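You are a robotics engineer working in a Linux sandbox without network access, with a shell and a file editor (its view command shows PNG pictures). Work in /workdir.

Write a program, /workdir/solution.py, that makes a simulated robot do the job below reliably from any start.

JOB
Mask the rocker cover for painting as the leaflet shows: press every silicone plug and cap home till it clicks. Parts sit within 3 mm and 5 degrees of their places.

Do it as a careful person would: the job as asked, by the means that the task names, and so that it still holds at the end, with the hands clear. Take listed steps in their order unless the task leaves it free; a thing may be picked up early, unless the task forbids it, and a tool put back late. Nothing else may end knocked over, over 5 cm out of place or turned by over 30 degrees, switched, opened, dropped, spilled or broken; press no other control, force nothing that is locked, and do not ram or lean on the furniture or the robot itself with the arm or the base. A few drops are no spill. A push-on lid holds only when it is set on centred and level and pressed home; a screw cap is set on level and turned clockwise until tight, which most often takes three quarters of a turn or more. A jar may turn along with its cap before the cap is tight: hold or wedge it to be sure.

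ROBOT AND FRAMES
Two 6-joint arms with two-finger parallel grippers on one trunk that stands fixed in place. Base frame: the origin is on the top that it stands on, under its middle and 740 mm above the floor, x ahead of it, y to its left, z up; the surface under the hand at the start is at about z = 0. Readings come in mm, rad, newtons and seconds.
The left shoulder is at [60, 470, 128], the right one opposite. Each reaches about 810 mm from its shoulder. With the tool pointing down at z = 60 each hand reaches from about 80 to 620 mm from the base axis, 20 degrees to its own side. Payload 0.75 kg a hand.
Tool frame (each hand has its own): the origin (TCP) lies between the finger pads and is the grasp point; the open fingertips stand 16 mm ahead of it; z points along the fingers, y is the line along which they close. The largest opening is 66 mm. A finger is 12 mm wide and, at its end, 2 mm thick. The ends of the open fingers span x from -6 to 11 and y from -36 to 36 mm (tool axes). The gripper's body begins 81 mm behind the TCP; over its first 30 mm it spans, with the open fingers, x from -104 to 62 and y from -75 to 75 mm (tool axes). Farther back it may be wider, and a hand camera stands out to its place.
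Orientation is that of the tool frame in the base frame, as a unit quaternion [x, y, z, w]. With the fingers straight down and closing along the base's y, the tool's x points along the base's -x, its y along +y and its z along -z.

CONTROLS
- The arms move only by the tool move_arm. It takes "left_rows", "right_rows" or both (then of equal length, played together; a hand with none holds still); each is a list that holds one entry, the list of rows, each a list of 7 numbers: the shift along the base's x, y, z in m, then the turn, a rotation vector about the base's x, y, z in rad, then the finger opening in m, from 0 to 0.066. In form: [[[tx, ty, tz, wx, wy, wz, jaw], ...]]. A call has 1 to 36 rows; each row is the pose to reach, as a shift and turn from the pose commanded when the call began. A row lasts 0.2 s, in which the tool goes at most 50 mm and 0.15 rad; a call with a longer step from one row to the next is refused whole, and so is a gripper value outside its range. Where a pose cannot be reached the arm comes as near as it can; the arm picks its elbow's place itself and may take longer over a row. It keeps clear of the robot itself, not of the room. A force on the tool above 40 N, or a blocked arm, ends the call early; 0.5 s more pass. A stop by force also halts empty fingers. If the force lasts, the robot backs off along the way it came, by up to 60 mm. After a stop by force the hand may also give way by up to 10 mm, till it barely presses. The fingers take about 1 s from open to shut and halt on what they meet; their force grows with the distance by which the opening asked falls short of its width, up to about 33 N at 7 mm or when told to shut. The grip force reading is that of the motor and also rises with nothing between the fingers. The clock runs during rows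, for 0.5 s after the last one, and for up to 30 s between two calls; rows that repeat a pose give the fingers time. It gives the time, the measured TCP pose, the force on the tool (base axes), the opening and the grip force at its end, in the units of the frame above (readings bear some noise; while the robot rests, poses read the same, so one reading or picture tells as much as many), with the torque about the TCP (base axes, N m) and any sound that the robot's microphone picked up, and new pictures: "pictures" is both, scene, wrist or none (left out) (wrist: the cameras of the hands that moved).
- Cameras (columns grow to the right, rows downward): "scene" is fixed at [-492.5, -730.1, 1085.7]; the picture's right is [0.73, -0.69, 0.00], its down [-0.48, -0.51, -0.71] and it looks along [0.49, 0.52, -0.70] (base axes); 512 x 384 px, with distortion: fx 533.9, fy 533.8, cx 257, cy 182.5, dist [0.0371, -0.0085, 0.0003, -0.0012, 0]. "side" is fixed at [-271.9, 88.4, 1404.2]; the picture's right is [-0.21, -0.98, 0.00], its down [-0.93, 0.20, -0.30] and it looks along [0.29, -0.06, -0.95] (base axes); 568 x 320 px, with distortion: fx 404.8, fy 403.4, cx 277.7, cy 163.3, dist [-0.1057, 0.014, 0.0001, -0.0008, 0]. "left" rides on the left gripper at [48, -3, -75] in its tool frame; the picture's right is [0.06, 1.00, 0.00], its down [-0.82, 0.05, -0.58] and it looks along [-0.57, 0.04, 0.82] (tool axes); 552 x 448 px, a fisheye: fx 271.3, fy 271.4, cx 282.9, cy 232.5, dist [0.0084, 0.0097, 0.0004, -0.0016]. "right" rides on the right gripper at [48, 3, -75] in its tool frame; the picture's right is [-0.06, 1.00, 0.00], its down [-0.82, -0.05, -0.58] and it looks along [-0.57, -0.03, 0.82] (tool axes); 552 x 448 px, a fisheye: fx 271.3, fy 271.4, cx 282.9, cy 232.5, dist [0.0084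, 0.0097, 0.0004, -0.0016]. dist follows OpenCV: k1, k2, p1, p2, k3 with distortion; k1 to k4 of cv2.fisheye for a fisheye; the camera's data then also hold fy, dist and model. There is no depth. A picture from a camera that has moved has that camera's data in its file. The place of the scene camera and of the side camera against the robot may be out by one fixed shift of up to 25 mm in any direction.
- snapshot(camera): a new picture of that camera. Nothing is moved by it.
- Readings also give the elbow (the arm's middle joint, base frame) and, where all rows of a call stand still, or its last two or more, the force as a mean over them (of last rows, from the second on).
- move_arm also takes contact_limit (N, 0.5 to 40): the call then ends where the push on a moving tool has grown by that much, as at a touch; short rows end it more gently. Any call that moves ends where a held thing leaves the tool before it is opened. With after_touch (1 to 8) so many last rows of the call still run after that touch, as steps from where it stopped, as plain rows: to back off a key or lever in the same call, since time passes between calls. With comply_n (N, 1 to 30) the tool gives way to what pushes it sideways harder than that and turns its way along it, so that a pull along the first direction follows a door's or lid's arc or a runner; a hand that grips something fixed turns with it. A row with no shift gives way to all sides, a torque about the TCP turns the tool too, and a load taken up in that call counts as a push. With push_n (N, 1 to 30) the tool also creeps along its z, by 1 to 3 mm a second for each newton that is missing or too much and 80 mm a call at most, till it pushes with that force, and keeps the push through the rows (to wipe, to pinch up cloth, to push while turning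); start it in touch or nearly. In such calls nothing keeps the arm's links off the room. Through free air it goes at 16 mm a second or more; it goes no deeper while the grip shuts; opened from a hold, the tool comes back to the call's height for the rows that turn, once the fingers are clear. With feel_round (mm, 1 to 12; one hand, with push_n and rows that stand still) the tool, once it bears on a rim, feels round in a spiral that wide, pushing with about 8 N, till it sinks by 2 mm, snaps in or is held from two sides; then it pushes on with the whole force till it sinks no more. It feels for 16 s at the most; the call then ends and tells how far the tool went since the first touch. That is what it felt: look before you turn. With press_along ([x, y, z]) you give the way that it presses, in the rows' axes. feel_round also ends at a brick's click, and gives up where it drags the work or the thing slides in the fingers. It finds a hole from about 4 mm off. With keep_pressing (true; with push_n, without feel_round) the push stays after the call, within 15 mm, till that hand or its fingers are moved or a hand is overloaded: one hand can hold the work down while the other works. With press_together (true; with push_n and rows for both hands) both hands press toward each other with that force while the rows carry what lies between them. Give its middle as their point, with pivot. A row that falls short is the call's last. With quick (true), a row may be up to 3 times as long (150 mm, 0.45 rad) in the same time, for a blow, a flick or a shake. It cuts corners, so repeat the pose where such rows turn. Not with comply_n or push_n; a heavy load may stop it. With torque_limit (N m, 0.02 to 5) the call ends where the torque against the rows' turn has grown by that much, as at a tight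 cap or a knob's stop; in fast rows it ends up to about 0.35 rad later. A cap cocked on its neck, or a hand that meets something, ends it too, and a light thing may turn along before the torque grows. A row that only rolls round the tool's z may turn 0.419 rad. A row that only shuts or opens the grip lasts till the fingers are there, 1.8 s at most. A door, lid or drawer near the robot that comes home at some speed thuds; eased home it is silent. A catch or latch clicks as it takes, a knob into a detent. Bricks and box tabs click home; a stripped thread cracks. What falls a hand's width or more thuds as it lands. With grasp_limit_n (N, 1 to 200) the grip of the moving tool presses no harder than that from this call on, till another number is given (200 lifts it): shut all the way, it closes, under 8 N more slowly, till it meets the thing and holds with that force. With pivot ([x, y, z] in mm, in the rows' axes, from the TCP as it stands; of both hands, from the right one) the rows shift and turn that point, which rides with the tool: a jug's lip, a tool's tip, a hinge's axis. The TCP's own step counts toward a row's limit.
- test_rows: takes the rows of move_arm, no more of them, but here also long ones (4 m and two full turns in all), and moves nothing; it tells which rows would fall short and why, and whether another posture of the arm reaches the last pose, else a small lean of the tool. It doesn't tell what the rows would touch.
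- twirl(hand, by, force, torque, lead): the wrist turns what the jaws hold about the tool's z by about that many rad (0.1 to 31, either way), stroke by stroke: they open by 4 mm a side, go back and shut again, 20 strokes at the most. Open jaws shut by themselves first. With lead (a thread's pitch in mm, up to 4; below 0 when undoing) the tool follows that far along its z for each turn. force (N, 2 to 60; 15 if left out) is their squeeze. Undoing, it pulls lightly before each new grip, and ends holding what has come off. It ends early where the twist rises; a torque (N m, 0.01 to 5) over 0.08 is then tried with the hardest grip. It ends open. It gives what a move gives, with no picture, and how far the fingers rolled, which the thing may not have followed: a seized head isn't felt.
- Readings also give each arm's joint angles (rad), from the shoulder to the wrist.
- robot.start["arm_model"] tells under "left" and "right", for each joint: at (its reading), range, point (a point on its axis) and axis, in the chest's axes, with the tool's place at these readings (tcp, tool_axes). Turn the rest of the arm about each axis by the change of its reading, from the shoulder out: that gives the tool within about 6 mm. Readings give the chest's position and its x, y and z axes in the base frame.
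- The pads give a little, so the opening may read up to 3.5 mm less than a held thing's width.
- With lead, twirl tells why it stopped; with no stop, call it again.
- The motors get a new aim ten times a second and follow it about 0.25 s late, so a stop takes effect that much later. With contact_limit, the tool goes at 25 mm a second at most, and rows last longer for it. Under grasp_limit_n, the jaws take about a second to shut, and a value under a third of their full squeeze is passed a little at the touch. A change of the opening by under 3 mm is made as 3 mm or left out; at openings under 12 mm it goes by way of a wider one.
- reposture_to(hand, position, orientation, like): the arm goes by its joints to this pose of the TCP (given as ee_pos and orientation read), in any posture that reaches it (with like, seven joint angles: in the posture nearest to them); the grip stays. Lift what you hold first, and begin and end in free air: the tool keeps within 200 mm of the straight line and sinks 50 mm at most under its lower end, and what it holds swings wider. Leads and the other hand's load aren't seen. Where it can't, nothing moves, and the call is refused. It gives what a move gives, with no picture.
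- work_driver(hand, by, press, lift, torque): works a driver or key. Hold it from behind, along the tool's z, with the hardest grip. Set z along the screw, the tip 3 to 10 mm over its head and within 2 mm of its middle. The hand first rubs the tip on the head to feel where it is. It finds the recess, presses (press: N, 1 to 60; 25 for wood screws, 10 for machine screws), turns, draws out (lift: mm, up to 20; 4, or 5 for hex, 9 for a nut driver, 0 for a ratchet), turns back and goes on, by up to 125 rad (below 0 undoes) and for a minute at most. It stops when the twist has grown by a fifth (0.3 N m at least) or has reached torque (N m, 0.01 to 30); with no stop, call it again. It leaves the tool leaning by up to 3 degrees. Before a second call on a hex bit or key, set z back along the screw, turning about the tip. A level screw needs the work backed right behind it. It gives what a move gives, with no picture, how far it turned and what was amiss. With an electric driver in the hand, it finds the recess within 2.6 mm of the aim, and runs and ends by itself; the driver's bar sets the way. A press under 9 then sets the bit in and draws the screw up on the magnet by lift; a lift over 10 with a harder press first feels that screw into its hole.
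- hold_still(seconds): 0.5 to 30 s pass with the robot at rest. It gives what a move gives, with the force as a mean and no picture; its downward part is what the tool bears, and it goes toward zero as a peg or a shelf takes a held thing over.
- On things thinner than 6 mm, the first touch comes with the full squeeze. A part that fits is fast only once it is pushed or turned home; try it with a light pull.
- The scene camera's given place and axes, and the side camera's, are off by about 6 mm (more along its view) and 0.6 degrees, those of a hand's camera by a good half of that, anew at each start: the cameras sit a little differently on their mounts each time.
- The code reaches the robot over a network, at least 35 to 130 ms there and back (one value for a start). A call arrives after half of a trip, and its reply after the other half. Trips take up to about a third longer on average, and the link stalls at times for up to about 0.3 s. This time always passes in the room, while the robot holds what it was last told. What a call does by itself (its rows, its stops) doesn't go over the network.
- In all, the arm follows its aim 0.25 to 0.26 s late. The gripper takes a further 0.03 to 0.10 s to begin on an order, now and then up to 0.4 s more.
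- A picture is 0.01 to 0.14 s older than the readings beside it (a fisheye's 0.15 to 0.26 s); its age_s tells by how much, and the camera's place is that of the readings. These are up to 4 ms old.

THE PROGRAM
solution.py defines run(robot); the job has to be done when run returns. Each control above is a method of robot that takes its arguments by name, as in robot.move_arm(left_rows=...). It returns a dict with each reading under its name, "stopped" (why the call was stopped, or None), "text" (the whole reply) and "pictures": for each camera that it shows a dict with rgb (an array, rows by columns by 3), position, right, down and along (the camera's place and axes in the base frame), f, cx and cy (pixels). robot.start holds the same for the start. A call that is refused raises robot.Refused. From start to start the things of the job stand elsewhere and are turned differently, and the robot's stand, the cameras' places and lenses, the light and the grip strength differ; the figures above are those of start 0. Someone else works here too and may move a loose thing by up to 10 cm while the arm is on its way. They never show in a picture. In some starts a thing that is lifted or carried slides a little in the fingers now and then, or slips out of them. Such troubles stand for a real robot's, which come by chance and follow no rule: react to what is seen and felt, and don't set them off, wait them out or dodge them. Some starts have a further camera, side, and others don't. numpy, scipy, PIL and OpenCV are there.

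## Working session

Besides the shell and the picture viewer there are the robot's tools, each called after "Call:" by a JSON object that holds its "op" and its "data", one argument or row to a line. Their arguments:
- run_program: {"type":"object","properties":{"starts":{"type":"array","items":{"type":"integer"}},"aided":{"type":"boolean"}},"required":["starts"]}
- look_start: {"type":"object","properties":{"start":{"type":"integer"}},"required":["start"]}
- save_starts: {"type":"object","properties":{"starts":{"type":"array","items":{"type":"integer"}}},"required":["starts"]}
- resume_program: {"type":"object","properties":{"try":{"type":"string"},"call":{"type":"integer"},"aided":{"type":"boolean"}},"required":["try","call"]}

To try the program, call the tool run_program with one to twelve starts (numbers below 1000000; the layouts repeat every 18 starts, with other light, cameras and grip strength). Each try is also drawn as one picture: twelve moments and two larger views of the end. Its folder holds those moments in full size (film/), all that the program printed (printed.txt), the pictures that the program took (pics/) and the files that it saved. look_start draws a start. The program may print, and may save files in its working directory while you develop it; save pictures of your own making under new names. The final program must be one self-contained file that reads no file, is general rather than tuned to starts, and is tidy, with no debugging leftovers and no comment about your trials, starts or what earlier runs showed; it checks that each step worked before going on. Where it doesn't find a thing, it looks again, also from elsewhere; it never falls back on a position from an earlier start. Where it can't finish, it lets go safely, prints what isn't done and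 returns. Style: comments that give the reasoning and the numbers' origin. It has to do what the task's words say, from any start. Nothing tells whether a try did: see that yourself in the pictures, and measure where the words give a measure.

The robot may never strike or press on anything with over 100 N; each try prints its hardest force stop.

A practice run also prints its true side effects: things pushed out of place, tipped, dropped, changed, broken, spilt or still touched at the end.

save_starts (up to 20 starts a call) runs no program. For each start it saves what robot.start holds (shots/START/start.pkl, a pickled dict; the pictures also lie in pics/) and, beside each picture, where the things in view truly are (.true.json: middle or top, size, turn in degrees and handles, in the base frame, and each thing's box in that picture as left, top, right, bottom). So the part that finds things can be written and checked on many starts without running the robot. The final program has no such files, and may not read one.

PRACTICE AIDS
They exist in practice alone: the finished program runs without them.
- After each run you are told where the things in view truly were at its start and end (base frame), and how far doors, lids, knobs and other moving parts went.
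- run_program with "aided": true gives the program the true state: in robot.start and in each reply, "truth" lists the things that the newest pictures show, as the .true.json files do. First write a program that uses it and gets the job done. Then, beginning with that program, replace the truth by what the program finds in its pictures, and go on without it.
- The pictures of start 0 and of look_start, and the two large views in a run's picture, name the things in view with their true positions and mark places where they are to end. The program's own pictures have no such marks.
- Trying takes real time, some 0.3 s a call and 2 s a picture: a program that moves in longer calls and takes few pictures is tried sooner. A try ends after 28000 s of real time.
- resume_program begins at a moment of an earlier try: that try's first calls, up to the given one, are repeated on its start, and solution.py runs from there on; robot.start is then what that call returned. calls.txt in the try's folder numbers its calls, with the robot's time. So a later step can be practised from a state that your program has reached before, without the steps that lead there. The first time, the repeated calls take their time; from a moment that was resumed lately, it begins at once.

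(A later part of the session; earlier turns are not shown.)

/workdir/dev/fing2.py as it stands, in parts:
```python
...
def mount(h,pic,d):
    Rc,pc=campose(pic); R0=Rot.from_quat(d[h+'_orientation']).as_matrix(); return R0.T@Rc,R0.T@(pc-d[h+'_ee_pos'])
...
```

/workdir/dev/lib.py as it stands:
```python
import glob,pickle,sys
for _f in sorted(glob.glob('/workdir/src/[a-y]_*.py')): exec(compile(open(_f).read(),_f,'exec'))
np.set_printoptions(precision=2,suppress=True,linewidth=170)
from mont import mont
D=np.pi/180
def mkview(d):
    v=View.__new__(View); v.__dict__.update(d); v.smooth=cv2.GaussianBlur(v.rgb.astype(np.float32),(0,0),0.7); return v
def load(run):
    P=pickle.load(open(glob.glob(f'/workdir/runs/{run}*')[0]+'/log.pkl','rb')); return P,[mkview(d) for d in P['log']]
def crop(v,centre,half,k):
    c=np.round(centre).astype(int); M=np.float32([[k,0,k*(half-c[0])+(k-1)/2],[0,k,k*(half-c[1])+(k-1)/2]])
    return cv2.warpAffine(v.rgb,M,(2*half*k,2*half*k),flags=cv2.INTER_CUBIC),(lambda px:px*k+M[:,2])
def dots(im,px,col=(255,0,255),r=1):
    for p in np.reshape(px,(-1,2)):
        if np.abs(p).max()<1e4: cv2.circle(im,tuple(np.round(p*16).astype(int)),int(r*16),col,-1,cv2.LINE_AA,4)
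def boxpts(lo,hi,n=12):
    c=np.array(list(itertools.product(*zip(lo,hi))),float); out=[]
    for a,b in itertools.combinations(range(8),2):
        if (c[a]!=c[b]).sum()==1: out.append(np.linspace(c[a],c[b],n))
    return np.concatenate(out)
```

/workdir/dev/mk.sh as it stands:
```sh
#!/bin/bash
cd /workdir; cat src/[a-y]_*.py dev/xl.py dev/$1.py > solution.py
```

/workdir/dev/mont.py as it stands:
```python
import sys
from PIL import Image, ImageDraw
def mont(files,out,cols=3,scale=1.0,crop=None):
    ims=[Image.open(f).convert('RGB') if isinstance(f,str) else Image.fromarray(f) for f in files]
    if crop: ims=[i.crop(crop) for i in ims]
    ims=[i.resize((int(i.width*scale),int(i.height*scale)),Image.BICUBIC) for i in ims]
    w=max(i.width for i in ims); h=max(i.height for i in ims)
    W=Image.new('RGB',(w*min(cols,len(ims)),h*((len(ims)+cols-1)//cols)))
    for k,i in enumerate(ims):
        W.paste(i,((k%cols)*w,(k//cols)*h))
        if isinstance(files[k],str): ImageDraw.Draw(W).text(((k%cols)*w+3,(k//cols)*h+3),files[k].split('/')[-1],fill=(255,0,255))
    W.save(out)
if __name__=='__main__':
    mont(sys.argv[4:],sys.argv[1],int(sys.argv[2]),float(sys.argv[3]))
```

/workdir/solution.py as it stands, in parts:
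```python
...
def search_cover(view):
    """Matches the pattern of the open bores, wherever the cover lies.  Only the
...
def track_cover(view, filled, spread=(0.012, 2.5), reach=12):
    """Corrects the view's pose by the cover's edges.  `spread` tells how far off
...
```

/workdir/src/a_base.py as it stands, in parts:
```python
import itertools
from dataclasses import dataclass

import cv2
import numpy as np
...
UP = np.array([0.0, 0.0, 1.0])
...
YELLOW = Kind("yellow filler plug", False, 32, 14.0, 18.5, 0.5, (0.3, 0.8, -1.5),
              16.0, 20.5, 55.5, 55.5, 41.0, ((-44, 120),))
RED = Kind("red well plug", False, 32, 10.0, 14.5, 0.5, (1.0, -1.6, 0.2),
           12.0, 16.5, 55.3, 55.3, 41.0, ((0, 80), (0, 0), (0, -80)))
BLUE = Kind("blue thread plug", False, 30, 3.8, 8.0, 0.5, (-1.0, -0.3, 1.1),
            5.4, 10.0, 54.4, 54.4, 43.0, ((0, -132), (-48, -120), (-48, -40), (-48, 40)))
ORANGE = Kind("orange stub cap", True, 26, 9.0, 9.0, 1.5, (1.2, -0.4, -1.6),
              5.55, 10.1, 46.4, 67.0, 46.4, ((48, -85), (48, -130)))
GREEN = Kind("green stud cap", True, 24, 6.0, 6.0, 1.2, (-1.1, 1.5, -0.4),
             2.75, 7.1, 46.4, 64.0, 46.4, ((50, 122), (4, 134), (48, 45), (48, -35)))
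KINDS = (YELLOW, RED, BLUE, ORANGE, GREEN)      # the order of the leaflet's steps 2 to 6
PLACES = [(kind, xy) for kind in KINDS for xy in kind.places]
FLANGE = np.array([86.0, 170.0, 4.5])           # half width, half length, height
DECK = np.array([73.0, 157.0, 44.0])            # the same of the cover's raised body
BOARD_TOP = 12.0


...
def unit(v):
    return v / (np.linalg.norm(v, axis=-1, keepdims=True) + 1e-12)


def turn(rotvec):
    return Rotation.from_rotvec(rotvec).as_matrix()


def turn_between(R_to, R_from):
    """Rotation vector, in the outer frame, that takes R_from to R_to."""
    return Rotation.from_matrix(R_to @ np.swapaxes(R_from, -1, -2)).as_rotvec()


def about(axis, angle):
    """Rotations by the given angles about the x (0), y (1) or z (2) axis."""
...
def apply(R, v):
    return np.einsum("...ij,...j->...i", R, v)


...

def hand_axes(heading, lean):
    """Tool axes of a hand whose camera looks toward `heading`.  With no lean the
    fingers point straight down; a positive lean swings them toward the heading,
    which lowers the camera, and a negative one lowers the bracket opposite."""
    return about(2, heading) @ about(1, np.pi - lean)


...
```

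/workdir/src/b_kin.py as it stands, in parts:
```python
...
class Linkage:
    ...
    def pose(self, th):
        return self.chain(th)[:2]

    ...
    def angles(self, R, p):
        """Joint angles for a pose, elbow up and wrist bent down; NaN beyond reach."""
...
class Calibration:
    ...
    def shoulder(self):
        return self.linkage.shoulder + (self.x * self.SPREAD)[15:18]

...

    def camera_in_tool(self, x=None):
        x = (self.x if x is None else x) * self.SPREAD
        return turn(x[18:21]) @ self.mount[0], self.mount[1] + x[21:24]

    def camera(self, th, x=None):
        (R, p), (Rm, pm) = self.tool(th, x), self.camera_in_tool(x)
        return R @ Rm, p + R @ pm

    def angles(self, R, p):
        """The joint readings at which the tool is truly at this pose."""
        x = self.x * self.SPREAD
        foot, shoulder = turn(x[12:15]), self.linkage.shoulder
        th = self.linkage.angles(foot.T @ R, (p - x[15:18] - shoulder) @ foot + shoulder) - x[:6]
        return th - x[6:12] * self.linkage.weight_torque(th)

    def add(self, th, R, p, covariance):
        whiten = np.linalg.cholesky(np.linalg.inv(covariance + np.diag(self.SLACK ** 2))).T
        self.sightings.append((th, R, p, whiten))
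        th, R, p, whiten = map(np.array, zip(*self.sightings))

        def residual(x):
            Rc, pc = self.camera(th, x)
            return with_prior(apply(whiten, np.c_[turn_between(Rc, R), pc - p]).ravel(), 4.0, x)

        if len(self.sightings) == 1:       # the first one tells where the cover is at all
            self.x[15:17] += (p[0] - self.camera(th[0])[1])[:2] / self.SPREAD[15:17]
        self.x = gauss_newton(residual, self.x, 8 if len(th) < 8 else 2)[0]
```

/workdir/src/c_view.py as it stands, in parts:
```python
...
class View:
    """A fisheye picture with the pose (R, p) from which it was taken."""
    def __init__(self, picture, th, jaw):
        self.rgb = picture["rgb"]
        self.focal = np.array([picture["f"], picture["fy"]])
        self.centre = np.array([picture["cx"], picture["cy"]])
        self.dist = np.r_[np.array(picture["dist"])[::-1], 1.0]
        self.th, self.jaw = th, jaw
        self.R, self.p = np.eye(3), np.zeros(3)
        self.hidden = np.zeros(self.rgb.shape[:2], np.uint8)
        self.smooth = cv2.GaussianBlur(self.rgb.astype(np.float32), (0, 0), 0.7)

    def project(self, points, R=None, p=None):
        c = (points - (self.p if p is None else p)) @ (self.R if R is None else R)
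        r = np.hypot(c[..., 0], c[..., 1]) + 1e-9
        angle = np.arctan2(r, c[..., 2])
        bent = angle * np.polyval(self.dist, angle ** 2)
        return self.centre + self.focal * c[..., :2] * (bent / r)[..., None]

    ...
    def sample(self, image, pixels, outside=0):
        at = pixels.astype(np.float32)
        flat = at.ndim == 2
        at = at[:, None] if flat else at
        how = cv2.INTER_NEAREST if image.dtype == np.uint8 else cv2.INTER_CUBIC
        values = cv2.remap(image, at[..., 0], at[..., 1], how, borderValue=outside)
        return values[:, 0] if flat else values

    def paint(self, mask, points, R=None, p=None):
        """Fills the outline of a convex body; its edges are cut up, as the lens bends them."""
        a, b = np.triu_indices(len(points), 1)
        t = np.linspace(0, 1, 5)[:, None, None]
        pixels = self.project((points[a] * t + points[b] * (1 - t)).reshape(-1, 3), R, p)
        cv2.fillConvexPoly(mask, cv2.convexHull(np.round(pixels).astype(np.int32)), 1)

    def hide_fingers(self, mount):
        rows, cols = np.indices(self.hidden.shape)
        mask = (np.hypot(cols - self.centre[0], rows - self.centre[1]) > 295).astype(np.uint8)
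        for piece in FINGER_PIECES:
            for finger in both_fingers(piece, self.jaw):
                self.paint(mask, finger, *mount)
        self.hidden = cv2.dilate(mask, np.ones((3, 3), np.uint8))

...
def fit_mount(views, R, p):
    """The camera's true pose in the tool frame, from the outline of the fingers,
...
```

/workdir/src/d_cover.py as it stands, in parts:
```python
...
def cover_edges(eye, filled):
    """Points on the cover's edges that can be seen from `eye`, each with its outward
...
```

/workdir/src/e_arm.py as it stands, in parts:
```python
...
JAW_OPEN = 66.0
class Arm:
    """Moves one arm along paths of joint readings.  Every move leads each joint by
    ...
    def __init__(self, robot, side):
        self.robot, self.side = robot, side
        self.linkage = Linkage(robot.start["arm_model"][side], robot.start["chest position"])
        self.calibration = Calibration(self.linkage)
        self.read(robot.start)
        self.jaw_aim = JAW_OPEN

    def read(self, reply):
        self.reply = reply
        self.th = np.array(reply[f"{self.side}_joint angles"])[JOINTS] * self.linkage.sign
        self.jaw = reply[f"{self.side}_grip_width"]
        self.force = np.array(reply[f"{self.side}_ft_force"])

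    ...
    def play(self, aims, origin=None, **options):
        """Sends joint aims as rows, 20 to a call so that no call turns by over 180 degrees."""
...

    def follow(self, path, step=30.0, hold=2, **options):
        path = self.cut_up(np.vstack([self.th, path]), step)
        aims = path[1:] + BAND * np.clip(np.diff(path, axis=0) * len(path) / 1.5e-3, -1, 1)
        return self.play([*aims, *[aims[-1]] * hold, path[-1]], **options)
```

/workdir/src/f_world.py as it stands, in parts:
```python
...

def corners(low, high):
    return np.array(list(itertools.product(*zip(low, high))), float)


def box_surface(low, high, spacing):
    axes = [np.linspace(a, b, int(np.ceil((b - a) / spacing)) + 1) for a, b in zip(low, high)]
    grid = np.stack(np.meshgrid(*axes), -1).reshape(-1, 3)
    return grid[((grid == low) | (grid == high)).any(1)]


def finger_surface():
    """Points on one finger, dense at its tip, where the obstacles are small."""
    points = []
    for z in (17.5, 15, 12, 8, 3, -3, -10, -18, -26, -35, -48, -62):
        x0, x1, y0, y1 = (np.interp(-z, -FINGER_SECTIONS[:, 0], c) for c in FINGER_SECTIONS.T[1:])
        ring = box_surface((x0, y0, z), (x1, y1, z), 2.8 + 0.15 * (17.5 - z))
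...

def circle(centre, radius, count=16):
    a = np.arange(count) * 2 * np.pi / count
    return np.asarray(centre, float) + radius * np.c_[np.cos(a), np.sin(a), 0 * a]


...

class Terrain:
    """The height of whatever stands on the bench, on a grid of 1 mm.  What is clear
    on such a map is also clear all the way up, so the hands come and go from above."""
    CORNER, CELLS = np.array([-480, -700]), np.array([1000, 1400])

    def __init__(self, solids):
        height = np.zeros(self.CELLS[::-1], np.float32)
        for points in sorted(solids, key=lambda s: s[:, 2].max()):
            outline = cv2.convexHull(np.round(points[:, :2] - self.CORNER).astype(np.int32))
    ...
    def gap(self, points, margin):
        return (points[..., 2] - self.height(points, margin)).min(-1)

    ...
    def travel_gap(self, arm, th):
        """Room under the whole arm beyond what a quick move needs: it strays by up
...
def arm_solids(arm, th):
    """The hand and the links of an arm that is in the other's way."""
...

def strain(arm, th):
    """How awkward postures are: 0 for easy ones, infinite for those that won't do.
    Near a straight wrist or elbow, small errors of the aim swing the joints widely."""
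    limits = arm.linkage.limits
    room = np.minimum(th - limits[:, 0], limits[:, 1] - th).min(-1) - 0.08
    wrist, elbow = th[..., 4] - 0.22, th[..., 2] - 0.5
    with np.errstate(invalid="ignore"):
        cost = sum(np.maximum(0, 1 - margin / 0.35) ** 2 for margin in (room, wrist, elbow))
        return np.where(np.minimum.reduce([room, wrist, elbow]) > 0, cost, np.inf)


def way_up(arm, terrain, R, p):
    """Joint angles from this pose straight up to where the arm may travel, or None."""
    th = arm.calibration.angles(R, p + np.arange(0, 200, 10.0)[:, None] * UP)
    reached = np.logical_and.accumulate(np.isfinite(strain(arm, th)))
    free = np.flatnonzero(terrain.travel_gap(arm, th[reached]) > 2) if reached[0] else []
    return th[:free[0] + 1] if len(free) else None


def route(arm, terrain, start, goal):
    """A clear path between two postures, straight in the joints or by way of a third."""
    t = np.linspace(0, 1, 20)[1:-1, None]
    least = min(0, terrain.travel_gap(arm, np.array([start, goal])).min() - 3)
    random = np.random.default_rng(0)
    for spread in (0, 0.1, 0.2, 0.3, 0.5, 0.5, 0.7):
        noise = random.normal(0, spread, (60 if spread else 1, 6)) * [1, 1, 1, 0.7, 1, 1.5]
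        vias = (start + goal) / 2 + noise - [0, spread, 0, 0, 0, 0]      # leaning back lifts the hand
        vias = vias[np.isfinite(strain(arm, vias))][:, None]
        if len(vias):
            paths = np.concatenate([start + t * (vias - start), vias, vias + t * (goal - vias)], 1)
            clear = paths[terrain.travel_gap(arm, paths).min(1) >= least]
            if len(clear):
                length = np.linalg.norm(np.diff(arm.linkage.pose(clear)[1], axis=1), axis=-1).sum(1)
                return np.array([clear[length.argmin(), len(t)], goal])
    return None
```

```bash
cd /workdir/dev; cat > w4.py <<'E'
from lib import *
TR=pickle.load(open('truth.pkl','rb'))
for s in (0,10,7):
    for t in TR[s]:
        if 'board' in t['name'] or 'leaf' in t['name'] or 'cover' in t['name']: print(s,{k:v for k,v in t.items() if k!='box'})
ims=[]
P,V=load('015_start0'); C=np.array([170,-10,0.])
for name,c,yaw,side,zs in (('plug',[165,281,0],10,'left',(12,19)),('cap',[165,-273,0],0,'right',(12,21))):
    c=np.array(c)-C; Rz=about(2,yaw*D)
    vs=[v for v in V if v.side==side and v.tag=='survey']
    for v in ([vs[1]] if side=='left' else [vs[3],vs[4]]):
      for z in zs:
        g=np.arange(110,-110,-0.4)
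        G=np.stack(np.broadcast_arrays(g[:,None],g[None,:],float(z)),-1)@Rz.T+c
        im=v.sample(v.smooth,v.project(G)).clip(0,255).astype(np.uint8)
        for a in range(-100,101,20):
            for b in range(-100,101,20): cv2.circle(im,(int((110-a)/.4),int((110-b)/.4)),1,(0,255,255) if a*b else (255,0,255),-1)
        ims.append(im); print(name,z,v.p-c)
mont(ims,'../v/a.png',3,1)
E
python w4.py
```

```text
0 {'name': 'plug board', 'centre': [165.0, 281.0, 10.0], 'size': [150.0, 180.0, 19.0], 'yaw': -80.0, 'tilt': 0, 'foot_top_z': [0.0, 19.0]}
0 {'name': 'cap board', 'centre': [165.0, -273.0, 11.0], 'size': [120.0, 170.0, 21.0], 'yaw': -90.0, 'tilt': 0, 'foot_top_z': [0.0, 21.0]}
10 {'name': 'masking leaflet', 'centre': [424.0, -117.0, 133.0], 'size': [420.0, 193.0, 265.0], 'yaw': -96.0, 'tilt': 0, 'foot_top_z': [0.0, 265.0]}
10 {'name': 'rocker cover', 'centre': [170.0, -10.0, 34.0], 'size': [340.0, 172.0, 67.0], 'yaw': -90.0, 'tilt': 0, 'foot_top_z': [0.0, 67.0]}
7 {'name': 'masking leaflet', 'centre': [530.0, -24.0, 133.0], 'size': [420.0, 193.0, 265.0], 'yaw': -88.0, 'tilt': 0, 'foot_top_z': [0.0, 265.0]}
7 {'name': 'rocker cover', 'centre': [270.0, 40.0, 34.0], 'size': [340.0, 172.0, 67.0], 'yaw': -90.0, 'tilt': 0, 'foot_top_z': [0.0, 67.0]}
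plug 12 [  1.72  29.95 240.34]
plug 19 [  1.72  29.95 240.34]
cap 12 [  -1.77 -152.    236.4 ]
cap 21 [  -1.77 -152.    236.4 ]
cap 12 [ -0.5  -58.72 235.12]
cap 21 [ -0.5  -58.72 235.12]
```

View /workdir/v/a.png

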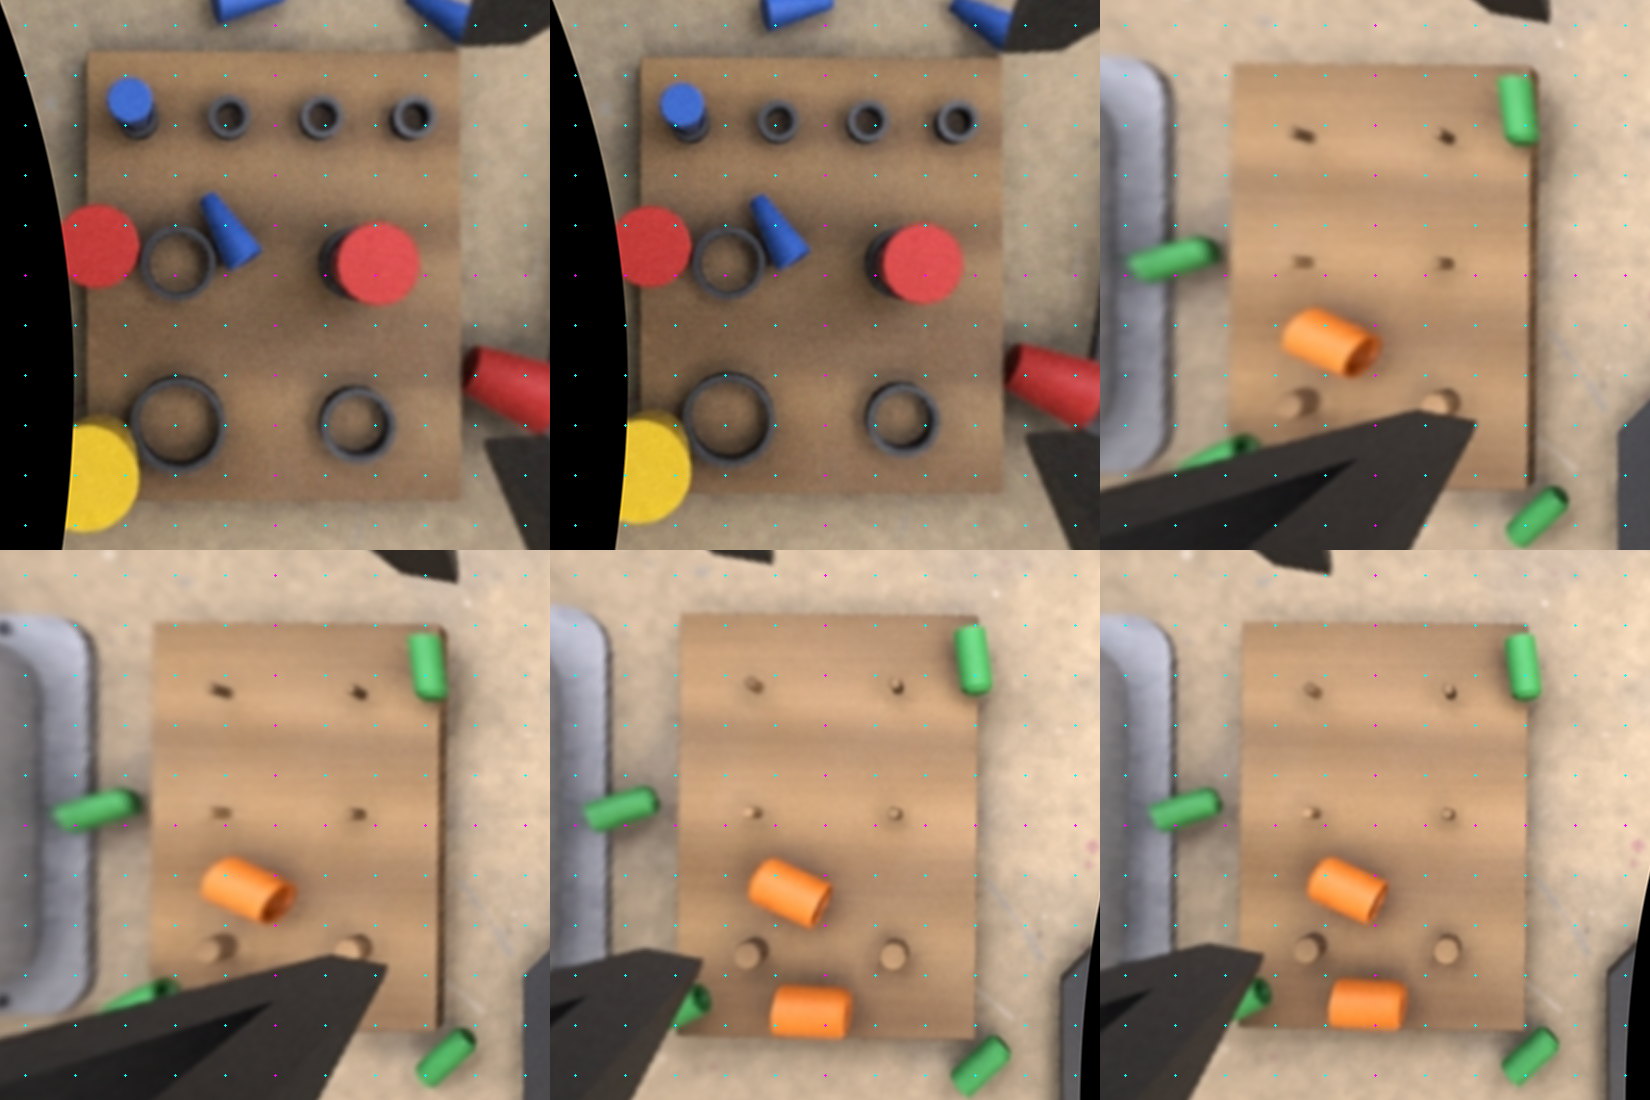

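```bash
cd /workdir; python - <<'E'
import re
s=open('src/a_base.py').read()
s=s.replace("16.0, 20.5, 55.5, 55.5, 41.0,","16.0, 20.5, 55.5, 55.5, 44.0,").replace("12.0, 16.5, 55.3, 55.3, 41.0,","12.0, 16.5, 55.3, 55.3, 44.0,").replace("5.4, 10.0, 54.4, 54.4, 43.0,","5.4, 10.0, 54.4, 54.4, 44.0,")
s=s.replace("5.55, 10.1, 46.4, 67.0, 46.4,","5.55, 10.1, 46.4, 67.0, 47.0,").replace("2.75, 7.1, 46.4, 64.0, 46.4,","2.75, 7.1, 46.4, 64.0, 47.0,")
s=s.replace("DECK = np.array([73.0, 157.0, 44.0])","DECK = np.array([73.0, 157.0, 46.0])").replace("BOARD_TOP = 12.0\n","")
s=s.replace('''def hand_axes(heading''','''def corners(low, high):
    return np.array(list(itertools.product(*zip(low, high))), float)


def circle(centre, radius, count=16):
    a = np.arange(count) * 2 * np.pi / count
    return np.asarray(centre, float) + radius * np.c_[np.cos(a), np.sin(a), 0 * a]


def placed(points, R, p):
    """Points given in a moving frame, for one pose of it or for each of many."""
    return points @ np.swapaxes(R, -1, -2) + p[..., None, :]


def hand_axes(heading''')
open('src/a_base.py','w').write(s)

s=open('src/f_world.py').read()
s=s.replace('''def corners(low, high):
    return np.array(list(itertools.product(*zip(low, high))), float)


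''','')
a=s.index('def circle('); b=s.index('class Terrain')
s=s[:a]+s[b:]
a=s.index('def strain(')
b=s.index('def way_up(')
s=s[:a]+'''def strain(arm, th):
    """How awkward postures are: 0 for easy ones, infinite for those that won't do.
    Near a straight wrist or elbow, small errors of the aim swing the joints widely.
    The robot keeps its first joint within 1.34 rad of straight ahead on the inner side.
    An arm that folds up leans back, and its elbow (33 mm thick) may meet the side wall."""
    limits = arm.linkage.limits
    room = np.minimum(th - limits[:, 0], limits[:, 1] - th).min(-1) - 0.08
    wrist, elbow = th[..., 4] - 0.22, th[..., 2] - 0.5
    inward = 4 * (1.315 + np.sign(arm.linkage.shoulder[1]) * th[..., 0])
    wall = (arm.wall_y - 33 - 14 - arm.calibration.elbow_back(th)[..., 1]) / 60
    margins = (room, wrist, elbow, inward, wall)
    with np.errstate(invalid="ignore"):
        cost = sum(np.maximum(0, 1 - margin / 0.35) ** 2 for margin in margins)
        return np.where(np.minimum.reduce(margins) > 0, cost, np.inf)


'''+s[b:]
s=s.replace('''            clear = paths[terrain.travel_gap(arm, paths).min(1) >= least]''','''            paths = paths[np.isfinite(strain(arm, paths[:, 3:])).all(1)]
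            clear = paths[terrain.travel_gap(arm, paths).min(1) >= least]''')
open('src/f_world.py','w').write(s)

s=open('src/b_kin.py').read()
s=s.replace('''    def camera_in_tool(''','''    def elbow_back(self, th):
        """The upper arm's far end, from which the elbow joint is cranked forward."""
        th = th + (self.x * self.SPREAD)[:6]
        return self.shoulder() + (about(2, th[..., 0]) @ about(1, th[..., 1]))[..., 2] * self.linkage.upper[2]

    def camera_in_tool(''')
open('src/b_kin.py','w').write(s)

s=open('src/e_arm.py').read()
s=s.replace('''        self.jaw_aim = JAW_OPEN
''','''        self.jaw_aim = JAW_OPEN
        self.wall_y = np.inf
''')
open('src/e_arm.py','w').write(s)

s=open('src/c_view.py').read()
s=s.replace('''        self.smooth = cv2.GaussianBlur(self.rgb.astype(np.float32), (0, 0), 0.7)
''','''
    @cached_property
    def smooth(self):
        return cv2.GaussianBlur(self.rgb.astype(np.float32), (0, 0), 0.7)

    @cached_property
    def warmth(self):
        """Red less blue, over the brightness; NaN where hidden.  In any light the bench
        has about 0.08 more than the grey and white things, and the boards 0.17."""
        warmth = (self.smooth[..., 0] - self.smooth[..., 2]) / (self.smooth.sum(2) + 10)
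        return np.where(self.hidden, np.nan, np.clip(warmth, -0.1, 0.3)).astype(np.float32)
''')
open('src/c_view.py','w').write(s)
s=open('src/a_base.py').read()
s=s.replace("from dataclasses import dataclass\n","from dataclasses import dataclass\nfrom functools import cached_property\n")
open('src/a_base.py','w').write(s)
E
cat > src/g_things.py <<'E'
# ---------------------------------------------------------------------------
# The big things on the bench: their shapes, and how they are found
# ---------------------------------------------------------------------------
def edge_line(a, b, outward, count):
    return np.c_[np.linspace(a, b, count), np.tile(outward, (count, 1))]


def edge_frame(x, y, z):
    """The four upper edges of a plate with these half sizes, short of its corners."""
    return np.concatenate([edge_line((s * x, 8 - y, z), (s * x, y - 8, z), (s, 0, 0), 7) for s in (-1, 1)]
                          + [edge_line((8 - x, s * y, z), (x - 8, s * y, z), (0, s, 0), 7) for s in (-1, 1)])


class Thing:
    """Something that stands flat on the bench.  `solids` are convex bodies in its own
    frame; `edges` are points of its outline with their outward directions, and
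    `contrast` is by how much it is warmer in colour than what lies beyond them."""

    def __init__(self, solids, edges, contrast, xy, plate=True):
        self.shapes, self.edges, self.contrast, self.plate = solids, edges, contrast, plate
        self.p, self.yaw = np.r_[xy, 0.0], 0.0
        self.found = False

    @property
    def R(self):
        return about(2, self.yaw)

    def solids(self):
        return [placed(shape, self.R, self.p) for shape in self.shapes]

    def match(self, views, p, yaw, width):
        """For each pose, how well the outline shows in the views, and how much of it is in sight."""
        points = placed(self.edges[:, :3], about(2, yaw), p)
        outward = self.edges[:, 3:] @ about(2, -yaw)
        score = seen = 0
        for view in views:
            at = points.copy()
            if self.plate:         # a side that faces the camera ends at the bench
                at[..., 2] *= ((view.p - points) * outward).sum(-1) < 0
            inner, outer = (view.sample(view.warmth, view.project(at + w * outward), np.nan) for w in (-width, width))
            fall = np.clip((inner - outer) / self.contrast, -0.5, 1)
            score = score + np.nansum(fall - 0.35, 1)
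            seen = seen + np.isfinite(fall).sum(1)
        return score, seen

    def locate(self, views, span, swing):
        """Searches `span` mm and `swing` rad round its last pose, from coarse to fine."""
        radius = np.linalg.norm(self.edges[:, :2], axis=1).max()
        best, span = np.r_[self.p[:2], self.yaw], np.r_[span, swing * radius]
        for step in (9.0, 3.0, 1.0):
            grid = np.meshgrid(*[np.arange(-(s // step), s // step + 1) * step for s in span])
            poses = best + np.stack(grid, -1).reshape(-1, 3) / [1, 1, radius]
            score, seen = self.match(views, poses * [1, 1, 0], poses[:, 2], 0.7 * step + 1.3)
            best, span = poses[score.argmax()], np.minimum(span, 1.4 * step)
        self.quality = (score.max(), seen[score.argmax()])
        if score.max() < max(4, 0.15 * seen[score.argmax()]):
            return False
        self.p, self.yaw, self.found = best * [1, 1, 0], best[2], True
        return True


def make_cover():
    solids = [corners(-FLANGE * [1, 1, 0], FLANGE), corners(-DECK * [1, 1, 0], DECK)]
    solids += [circle((*xy, kind.z_mouth), kind.r_fit if kind.cap else kind.r_boss) for kind, xy in PLACES]
    return Thing(solids, edge_frame(*FLANGE), -0.1, (0, 0))


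def make_board(half_x, half_y, holders, z_holders, xy):
    """A 12 mm board with rings or pins (x, y, radius) that may hold parts."""
    solids = [corners((-half_x, -half_y, 0), (half_x, half_y, 12))]
    solids += [circle((x, y, z_holders), r) for x, y, r in holders]
    return Thing(solids, edge_frame(half_x, half_y, 12), 0.07, xy)


def make_boards():
    """They are first looked for beside the cover's two ends."""
    rings = [(62, y, 8.5) for y in (-54, -18, 18, 54)] + [(5, 38, 15), (5, -32, 15), (-58, -32, 15), (-58, 38, 19)]
    pins = [(x, y, r) for x, r in ((55, 2.7), (5, 2.7), (-50, 5.5)) for y in (-27.5, 27.5)]
    return [make_board(90, 75, rings, 19, (0, 280)), make_board(85, 60, pins, 21, (0, -265))]


# The leaflet is an A3 card that leans back on a stand; its origin is the middle of its lower edge.
LEAFLET_FACE = np.array([[0, -210, 0], [0, 210, 0], [134, 210, 265], [134, -210, 265.0]])


def leaflet_steps(x, half_width):
    slope = LEAFLET_FACE[2, 0] / LEAFLET_FACE[2, 2]
    return [corners((x + slope * z, -half_width, 0), (200, half_width, z + 9)) for z in range(0, 265, 9)]


def make_leaflet():
    a, b, c, d = LEAFLET_FACE
    edges = np.concatenate([edge_line(0.97 * a, 0.97 * b, (-1, 0, 0), 15),
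                            edge_line(0.95 * a + 0.05 * d, 0.5 * (a + d), (0, -1, 0), 5),
                            edge_line(0.95 * b + 0.05 * c, 0.5 * (b + c), (0, 1, 0), 5)])
    return Thing(leaflet_steps(-3, 218), edges, -0.06, (160, 0), plate=False)


def make_corner(xy):
    """The corner of the room, in which the bench stands."""
    solids = [corners((0, -1400, 0), (200, 200, 2000)), corners((-1000, 0, 0), (200, 200, 2000))]
    edges = np.concatenate([edge_line((0, -250, 0), (0, -30, 0), (-1, 0, 0), 8),
                            edge_line((-480, 0, 0), (-30, 0, 0), (0, -1, 0), 12)])
    return Thing(solids, edges, -0.05, xy, plate=False)
E
cat > src/i_look.py <<'E'
# ---------------------------------------------------------------------------
# Choosing where to look from
# ---------------------------------------------------------------------------
def in_sight(terrain, eyes, targets):
    """For each eye and target, whether the line between them clears what stands about."""
    rays = unit(eyes[..., None, :] - targets)
    points = targets[:, None] + rays[..., None, :] * np.array([8, 15, 25, 40, 60, 85, 120.0])[:, None]
    return terrain.gap(points, 0) > 0


def viewpoints(arm, terrain, targets, nearest, farthest, random):
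    """Clear postures in which the hand's camera faces the targets.  Returns them,
    the camera's places, and which targets each shows in the band of the picture
    that the fingers leave free (-7 to 23 degrees from their direction)."""
    n = 2500
    R = hand_axes(random.uniform(-np.pi, np.pi, n), random.uniform(-0.7, 1.1, n))
    ray = unit(np.c_[-np.tan(random.uniform(0.02, 0.33, n)), random.uniform(-0.35, 0.35, n), np.ones(n)])
    eyes = targets[random.integers(len(targets), size=n)] - apply(R, ray) * random.uniform(nearest, farthest, (n, 1))
    th = arm.calibration.angles(R, eyes - R @ arm.calibration.mount[1])
    good = np.flatnonzero(strain(arm, th) < 0.6)
    good = good[terrain.travel_gap(arm, th[good]) > 0]
    local = (targets - eyes[good, None]) @ R[good]
    bearing = np.arctan2(-local[..., 0], local[..., 2])
    shown = (bearing > -0.12) & (bearing < 0.4) & (np.abs(local[..., 1]) < 0.9 * local[..., 2])
    return th[good], eyes[good], shown & in_sight(terrain, eyes[good], targets)


def sight_information(eyes, targets, shown):
    """What a picture tells about each target's place: much across the line of sight
    and nothing along it, falling with the square of the distance (1 at 200 mm)."""
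    rays = eyes[..., None, :] - targets
    weight = shown * 200.0 ** 2 / (rays ** 2).sum(-1)
    rays = unit(rays)
    return weight[..., None, None] * (np.eye(3) - rays[..., :, None] * rays[..., None, :])
E
cat > src/k_job.py <<'E'
# ---------------------------------------------------------------------------
# The job
# ---------------------------------------------------------------------------
class Trouble(Exception):
    """A step did not go as planned; the caller may try another way."""


class Workshop:
    """The robot together with what it knows of the bench.  The world frame is the
    one that the cover had when it was first seen."""

    def __init__(self, robot):
        self.robot = robot
        self.arms = [Arm(robot, side) for side in ("left", "right")]
        self.random = np.random.default_rng(1)
        self.cover, self.boards, self.leaflet = make_cover(), make_boards(), make_leaflet()
        self.corner = None
        self.loose = []            # parts that lie about
        self.filled = {}           # the part on each place that has one
        self.views = []

    def other(self, arm):
        return self.arms[arm is self.arms[0]]

    # -- the map ------------------------------------------------------------
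    def fixed_solids(self):
        solids = self.cover.solids() + self.corner.solids()
        for board in self.boards:
            solids += board.solids() if board.found else []
        if self.leaflet.found:
            solids += self.leaflet.solids()
        else:                      # it may stand anywhere behind the cover
            solids += [step + [FLANGE[0], 0, 0] for step in leaflet_steps(0, 340)]
        shoulders = [arm.calibration.shoulder() * [1, 1, 0] for arm in self.arms]
        for foot in shoulders:     # plate, waist and shoulder
            solids += [circle(foot + z * UP, r) for r, z in ((103, 22), (76, 80), (60, 175))]
        mast = np.mean([foot - arm.linkage.shoulder * [1, 1, 0] for foot, arm in zip(shoulders, self.arms)], 0)
        return solids + [circle(mast + 90 * UP, 50), circle(mast + [-10, 0, 900], 32)]

    def terrain(self, arm, without=()):
        """The map for one arm's moves."""
        solids = self.fixed_solids() + arm_solids(self.other(arm), self.other(arm).th)
        if not all(board.found for board in self.boards):      # a part upright on a board is 44 mm high
            solids.append(corners((-300, -500, 0), (300, 500, 46)))
        parts = [part for part in self.loose + list(self.filled.values()) if part not in without]
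        return Terrain(solids + [part.outline() for part in parts])

    # -- moving and looking -------------------------------------------------
    def travel(self, arm, goal, terrain=None, **options):
        path = route(arm, terrain or self.terrain(arm), arm.th, goal)
        if path is None:
            raise Trouble(f"no clear way for the {arm.side} arm")
        arm.move(path, **options)

    def home(self, arm):
        """High, before its own shoulder: there the arm is clear of everything."""
        return hand_axes(0.0, 0.0), np.array([280, 0.9 * arm.linkage.shoulder[1], 280])

    def park(self, arm):
        goal = arm.linkage.angles(*self.home(arm))
        if np.abs(goal - arm.th).max() > 0.1:
            self.travel(arm, goal, hold=0)

    def view(self, arm):
        """The arm's picture from where it now rests."""
        picture = arm.reply["pictures"].get(arm.side) or self.robot.snapshot(camera=arm.side)["pictures"][arm.side]
        view = View(picture, arm.th, arm.jaw)
        view.arm = arm
        view.hide_fingers(arm.calibration.mount)
        view.R, view.p = arm.calibration.camera(arm.th)
        LOG_VIEW(view)
        return view

    def look(self, arm, candidates, merit, terrain):
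        """Goes to the best of these postures that can be reached, and takes a picture."""
        merit = merit - 0.05 * np.abs(candidates - arm.th).max(1) - 0.1 * strain(arm, candidates)
        for k in np.argsort(-merit)[:6]:
            path = route(arm, terrain, arm.th, candidates[k])
            if path is not None:
                arm.move(path, pictures="wrist")
                return self.view(arm)
        raise Trouble(f"the {arm.side} camera cannot get a view")

    # -- getting started ----------------------------------------------------
    def raise_arms(self):
        start = self.robot.start
        for arm in self.arms[::-1]:
            picture = start["pictures"][arm.side]
            R, p = arm.linkage.pose(arm.th)
            stated = Rotation.from_matrix(np.stack([picture[k] for k in ("right", "down", "along")], 1)).as_matrix()
            views = [View(picture, arm.th, arm.jaw)]
            R_home, p_home = self.home(arm)
            t = np.linspace(0, 1, 8)[1:, None]
            arm.move(arm.linkage.angles(turn(t * turn_between(R_home, R)) @ R, p + t * (p_home - p)), pictures="wrist")
            views.append(View(arm.reply["pictures"][arm.side], arm.th, arm.jaw))
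            arm.calibration.mount = fit_mount(views, R.T @ stated, R.T @ (picture["position"] - p))
            self.views.append(self.view(arm))

    def find_cover(self):
        """Looks down from high up, short of where the leaflet could be, till the cover shows."""
        arm = self.arms[0]
        for x, y, heading in ((245, 100, -0.7), (230, 60, -0.3), (265, 130, -1.2), (250, 20, 0.0),
                              (250, 200, -1.0), (260, 120, 0.0), (220, 150, -1.6), (270, 60, -0.9)):
            arm.move([arm.linkage.angles(hand_axes(heading, 0.0), np.array([x, y, 210.0]))], pictures="wrist")
            view = self.view(arm)
            covariance = track_cover(view, self.filled) if search_cover(view) else None
            if covariance is not None:
                arm.calibration.add(view.th, view.R, view.p, covariance)
                self.other(arm).calibration.stand_with(arm.calibration)
                self.views.append(view)
                # Till it has been seen, the side wall is taken to touch the left arm's foot.
                self.corner = make_corner((400, arm.calibration.shoulder()[1] + 110))
                arm.wall_y = self.corner.p[1]
                return
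        raise Trouble("the rocker cover is not to be seen")

    def learn_from(self, view):
        calibration = view.arm.calibration
        if len(calibration.sightings) < 3:
            search_cover(view)
        covariance = track_cover(view, self.filled)
        if covariance is not None:
            calibration.add(view.th, view.R, view.p, covariance)
        self.views.append(view)

    def calibrate(self, arm):
        """Looks at the cover in postures as unlike one another as can be."""
        terrain = self.terrain(arm)
        marks = np.array([(*xy, kind.z_mouth + 1) for kind, xy in PLACES])
        tried = [arm.th]
        while len(arm.calibration.sightings) < 6:
            if len(tried) > 14:
                raise Trouble(f"the {arm.side} camera does not make out the cover")
            th, eyes, shown = viewpoints(arm, terrain, marks, 170, 240, self.random)
            steep = unit(eyes - marks.mean(0))[:, 2]
            unlike = np.linalg.norm((th[:, None] - tried) * [1, 1.5, 1.5, 1, 1, 0.5], axis=-1).min(1)
            # The first views, with the arm's errors still unknown, must show all bores from above.
            boldness = 0.1 if len(arm.calibration.sightings) < 2 else 0.7
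            merit = 1.5 * np.minimum(shown.mean(1), 0.9 - 0.4 * boldness) + np.minimum(steep, 1 - 0.3 * boldness)
            self.learn_from(self.look(arm, th, merit + boldness * np.minimum(unlike, 1), terrain))
            tried.append(arm.th)

    def survey(self, arm, targets, count, nearest=190, farthest=270, known=()):
        """Takes pictures, each from where it adds most to what is known of the targets."""
        terrain = self.terrain(arm)
        ground = Terrain(self.fixed_solids())
        information = 0.03 * np.eye(3) + sum(sight_information(view.p, targets, view.shows(targets)) for view in known)
        views = []
        for _ in range(count):
            th, eyes, shown = viewpoints(arm, terrain, ground, targets, nearest, farthest, self.random)
            gain = np.linalg.slogdet(information + sight_information(eyes, targets, shown))[1].mean(1)
            views.append(self.look(arm, th, gain, terrain))
            information = information + sight_information(views[-1].p, targets, views[-1].shows(targets))
        return views

    def start(self):
        self.raise_arms()
        self.find_cover()
        for arm, side in zip(self.arms, (1, -1)):
            self.calibrate(arm)
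            cells = np.array([(x, side * y, 15.0) for x in range(-130, 171, 30) for y in range(180, 441, 30)])
            for view in self.survey(arm, cells, 7):
                self.learn_from(view)
            self.park(arm)
        for view in self.views:
            view.R, view.p = view.arm.calibration.camera(view.th)
E
python - <<'E'
s=open('/workdir/src/i_look.py').read()
s=s.replace("def viewpoints(arm, terrain, targets,","def viewpoints(arm, terrain, screens, targets,").replace("in_sight(terrain, eyes[good], targets)","in_sight(screens, eyes[good], targets)")
s=s.replace('''(-7 to 23 degrees from their direction)."""''','''(-7 to 23 degrees from their direction).  `screens`
    is the map of what may stand in the line of sight."""''')
open('/workdir/src/i_look.py','w').write(s)
s=open('/workdir/src/k_job.py').read()
s=s.replace("viewpoints(arm, terrain, marks,","viewpoints(arm, terrain, terrain, marks,")
open('/workdir/src/k_job.py','w').write(s)
s=open('/workdir/src/c_view.py').read()
s=s.replace('''    def paint(''','''    def shows(self, points):
        return self.sample(self.hidden, self.project(points), 1) == 0

    def paint(''')
open('/workdir/src/c_view.py','w').write(s)
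s=open('/workdir/src/b_kin.py').read()
s=s.replace('''    def add(self''','''    def stand_with(self, other):
        """Both arms stand on one base, so the other's foot is a first guess at this one's."""
        self.x[12:18] = other.x[12:18]
        arm_to_arm = self.linkage.shoulder - other.linkage.shoulder
        self.x[15:18] += (turn((other.x * self.SPREAD)[12:15]) @ arm_to_arm - arm_to_arm) / self.SPREAD[15:18]

    def add(self''')
open('/workdir/src/b_kin.py','w').write(s)
s=open('/workdir/src/e_arm.py').read()
s=s.replace('''    def follow(self, path, step=30.0, hold=2, **options):''','''    def move(self, path, step=30.0, hold=2, **options):''')
s=s.replace('''        return self.play([*aims, *[aims[-1]] * hold, path[-1]], **options)''','''        if not self.play([*aims, *[aims[-1]] * hold, path[-1]], **options):
            raise Trouble(f"the {self.side} arm was held up: {self.reply['stopped'] or 'out of reach'}")''')
open('/workdir/src/e_arm.py','w').write(s)
E
cat > dev/xl.py <<'E'
import pickle,time,os,traceback
np.set_printoptions(precision=2,suppress=True,linewidth=190)
LOG=[]; D=np.pi/180
def LOG_VIEW(v): v.truth=v.arm.reply.get('truth'); v.t=v.arm.reply['t']; v.index=len(LOG); LOG.append(v)
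def xdump(robot,W):
    keep=lambda v:{k:x for k,x in v.__dict__.items() if k not in('arm','smooth','warmth','colours','contours')}|{'side':v.arm.side}
    pickle.dump(dict(start=robot.start,log=[keep(v) for v in LOG],cal={A.side:A.calibration.__dict__|{'linkage':None} for A in W.arms}),open('log.pkl','wb'))
E
cat > dev/e14.py <<'E'
def run(robot):
    W=Workshop(robot); t0=time.time()
    try: W.start()
    except Exception: traceback.print_exc(); print(W.arms[0].reply['text'][-300:],W.arms[1].reply['text'][-300:])
    finally: xdump(robot,W)
    print([getattr(v,'cover_fit',None) for v in LOG],time.time()-t0)
E
sed -i 's/^def mkview.*/def mkview(d):/; s/^    v=View.__new__(View).*/    v=View.__new__(View); v.__dict__.update(d); return v/' dev/lib.py
dev/mk.sh e14; python -c "exec(open('solution.py').read())"
```

```text
(no output)
```

Call:
{"op": "run_program", "data": {
  "starts": [18],
  "aided": true
}}

```text
start 18: the program ran to its end; ended at 137 s after 41 calls; force stops 0; side effects: none; picture: runs/017_start18/film.png
truly, at the start (base frame, mm): yellow filler plug middle [85.0, 337.0, 28.0], turned 65.0 degrees; red well plug middle [139.0, 182.0, 12.0], turned 165.0 degrees; red well plug middle [165.0, 347.0, 28.0], turned -156.0 degrees; red well plug middle [175.0, 250.0, 28.0], turned -80.0 degrees; blue thread plug middle [217.0, 345.0, 27.0], turned -80.0 degrees; blue thread plug middle [284.0, 231.0, 6.0], turned -59.0 degrees; blue thread plug middle [180.0, 303.0, 18.0], turned -14.0 degrees; blue thread plug middle [276.0, 310.0, 6.0], turned -158.0 degrees; orange stub cap middle [140.0, -262.0, 21.0], turned -1.0 degrees; orange stub cap middle [94.0, -271.0, 21.0], turned -27.0 degrees; green stud cap middle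 [172.0, -190.0, 9.0], turned 47.0 degrees; green stud cap middle [68.0, -335.0, 6.0], turned -137.0 degrees; green stud cap middle [93.0, -215.0, 18.0], turned -154.0 degrees; green stud cap middle [228.0, -332.0, 18.0], turned -85.0 degrees; masking leaflet middle [433.0, -48.0, 133.0], turned -100.0 degrees; rocker cover middle [170.0, -10.0, 34.0], turned -90.0 degrees
truly, at the end (base frame, mm): yellow filler plug middle [85.0, 337.0, 28.0], turned 65.0 degrees; red well plug middle [139.0, 182.0, 12.0], turned 165.0 degrees; red well plug middle [165.0, 347.0, 28.0], turned -156.0 degrees; red well plug middle [175.0, 250.0, 28.0], turned -80.0 degrees; blue thread plug middle [217.0, 345.0, 27.0], turned -80.0 degrees; blue thread plug middle [284.0, 231.0, 6.0], turned -59.0 degrees; blue thread plug middle [180.0, 303.0, 18.0], turned -14.0 degrees; blue thread plug middle [276.0, 310.0, 6.0], turned -158.0 degrees; orange stub cap middle [140.0, -262.0, 21.0], turned -1.0 degrees; orange stub cap middle [94.0, -271.0, 21.0], turned -27.0 degrees; green stud cap middle [172.0, -190.0, 9.0], turned 47.0 degrees; green stud cap middle [68.0, -335.0, 6.0], turned -137.0 degrees; green stud cap middle [93.0, -215.0, 18.0], turned -154.0 degrees; green stud cap middle [228.0, -332.0, 18.0], turned -85.0 degrees; plug board middle [165.0, 281.0, 10.0], turned -80.0 degrees; cap board middle [165.0, -273.0, 11.0], turned -90.0 degrees
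[None, None, (277, 311), (356, 401), (221, 245), (307, 354), (348, 400), (225, 269), (57, 102), (147, 169), (181, 406), None, (16, 50), (187, 237), (70, 149), (344, 393), (345, 402), (291, 341), (303, 374), (276, 326), (314, 372), (41, 60), (90, 167), (27, 55), (43, 57), (56, 131), (26, 43), (45, 87)] 51.03839659690857
```

```bash
cd /workdir/dev; cat > w5.py <<'E'
from lib import *
P,V=load(sys.argv[1]); ims=[]
for k in map(int,sys.argv[2:]):
    v=V[k]; im=v.rgb.copy()
    pts,o,a,t=cover_edges(v.p,{}); dots(im,v.project(pts),r=0.6); cv2.putText(im,f'{k} {getattr(v,"cover_fit","")}',(5,15),0,0.5,(255,255,0)); ims.append(im)
mont(ims,'../v/a.png',4,0.9)
E
python w5.py 017_start18 0 8 9 10 11 12 13 14 21 22 25 27
```

```text
(no output)
```

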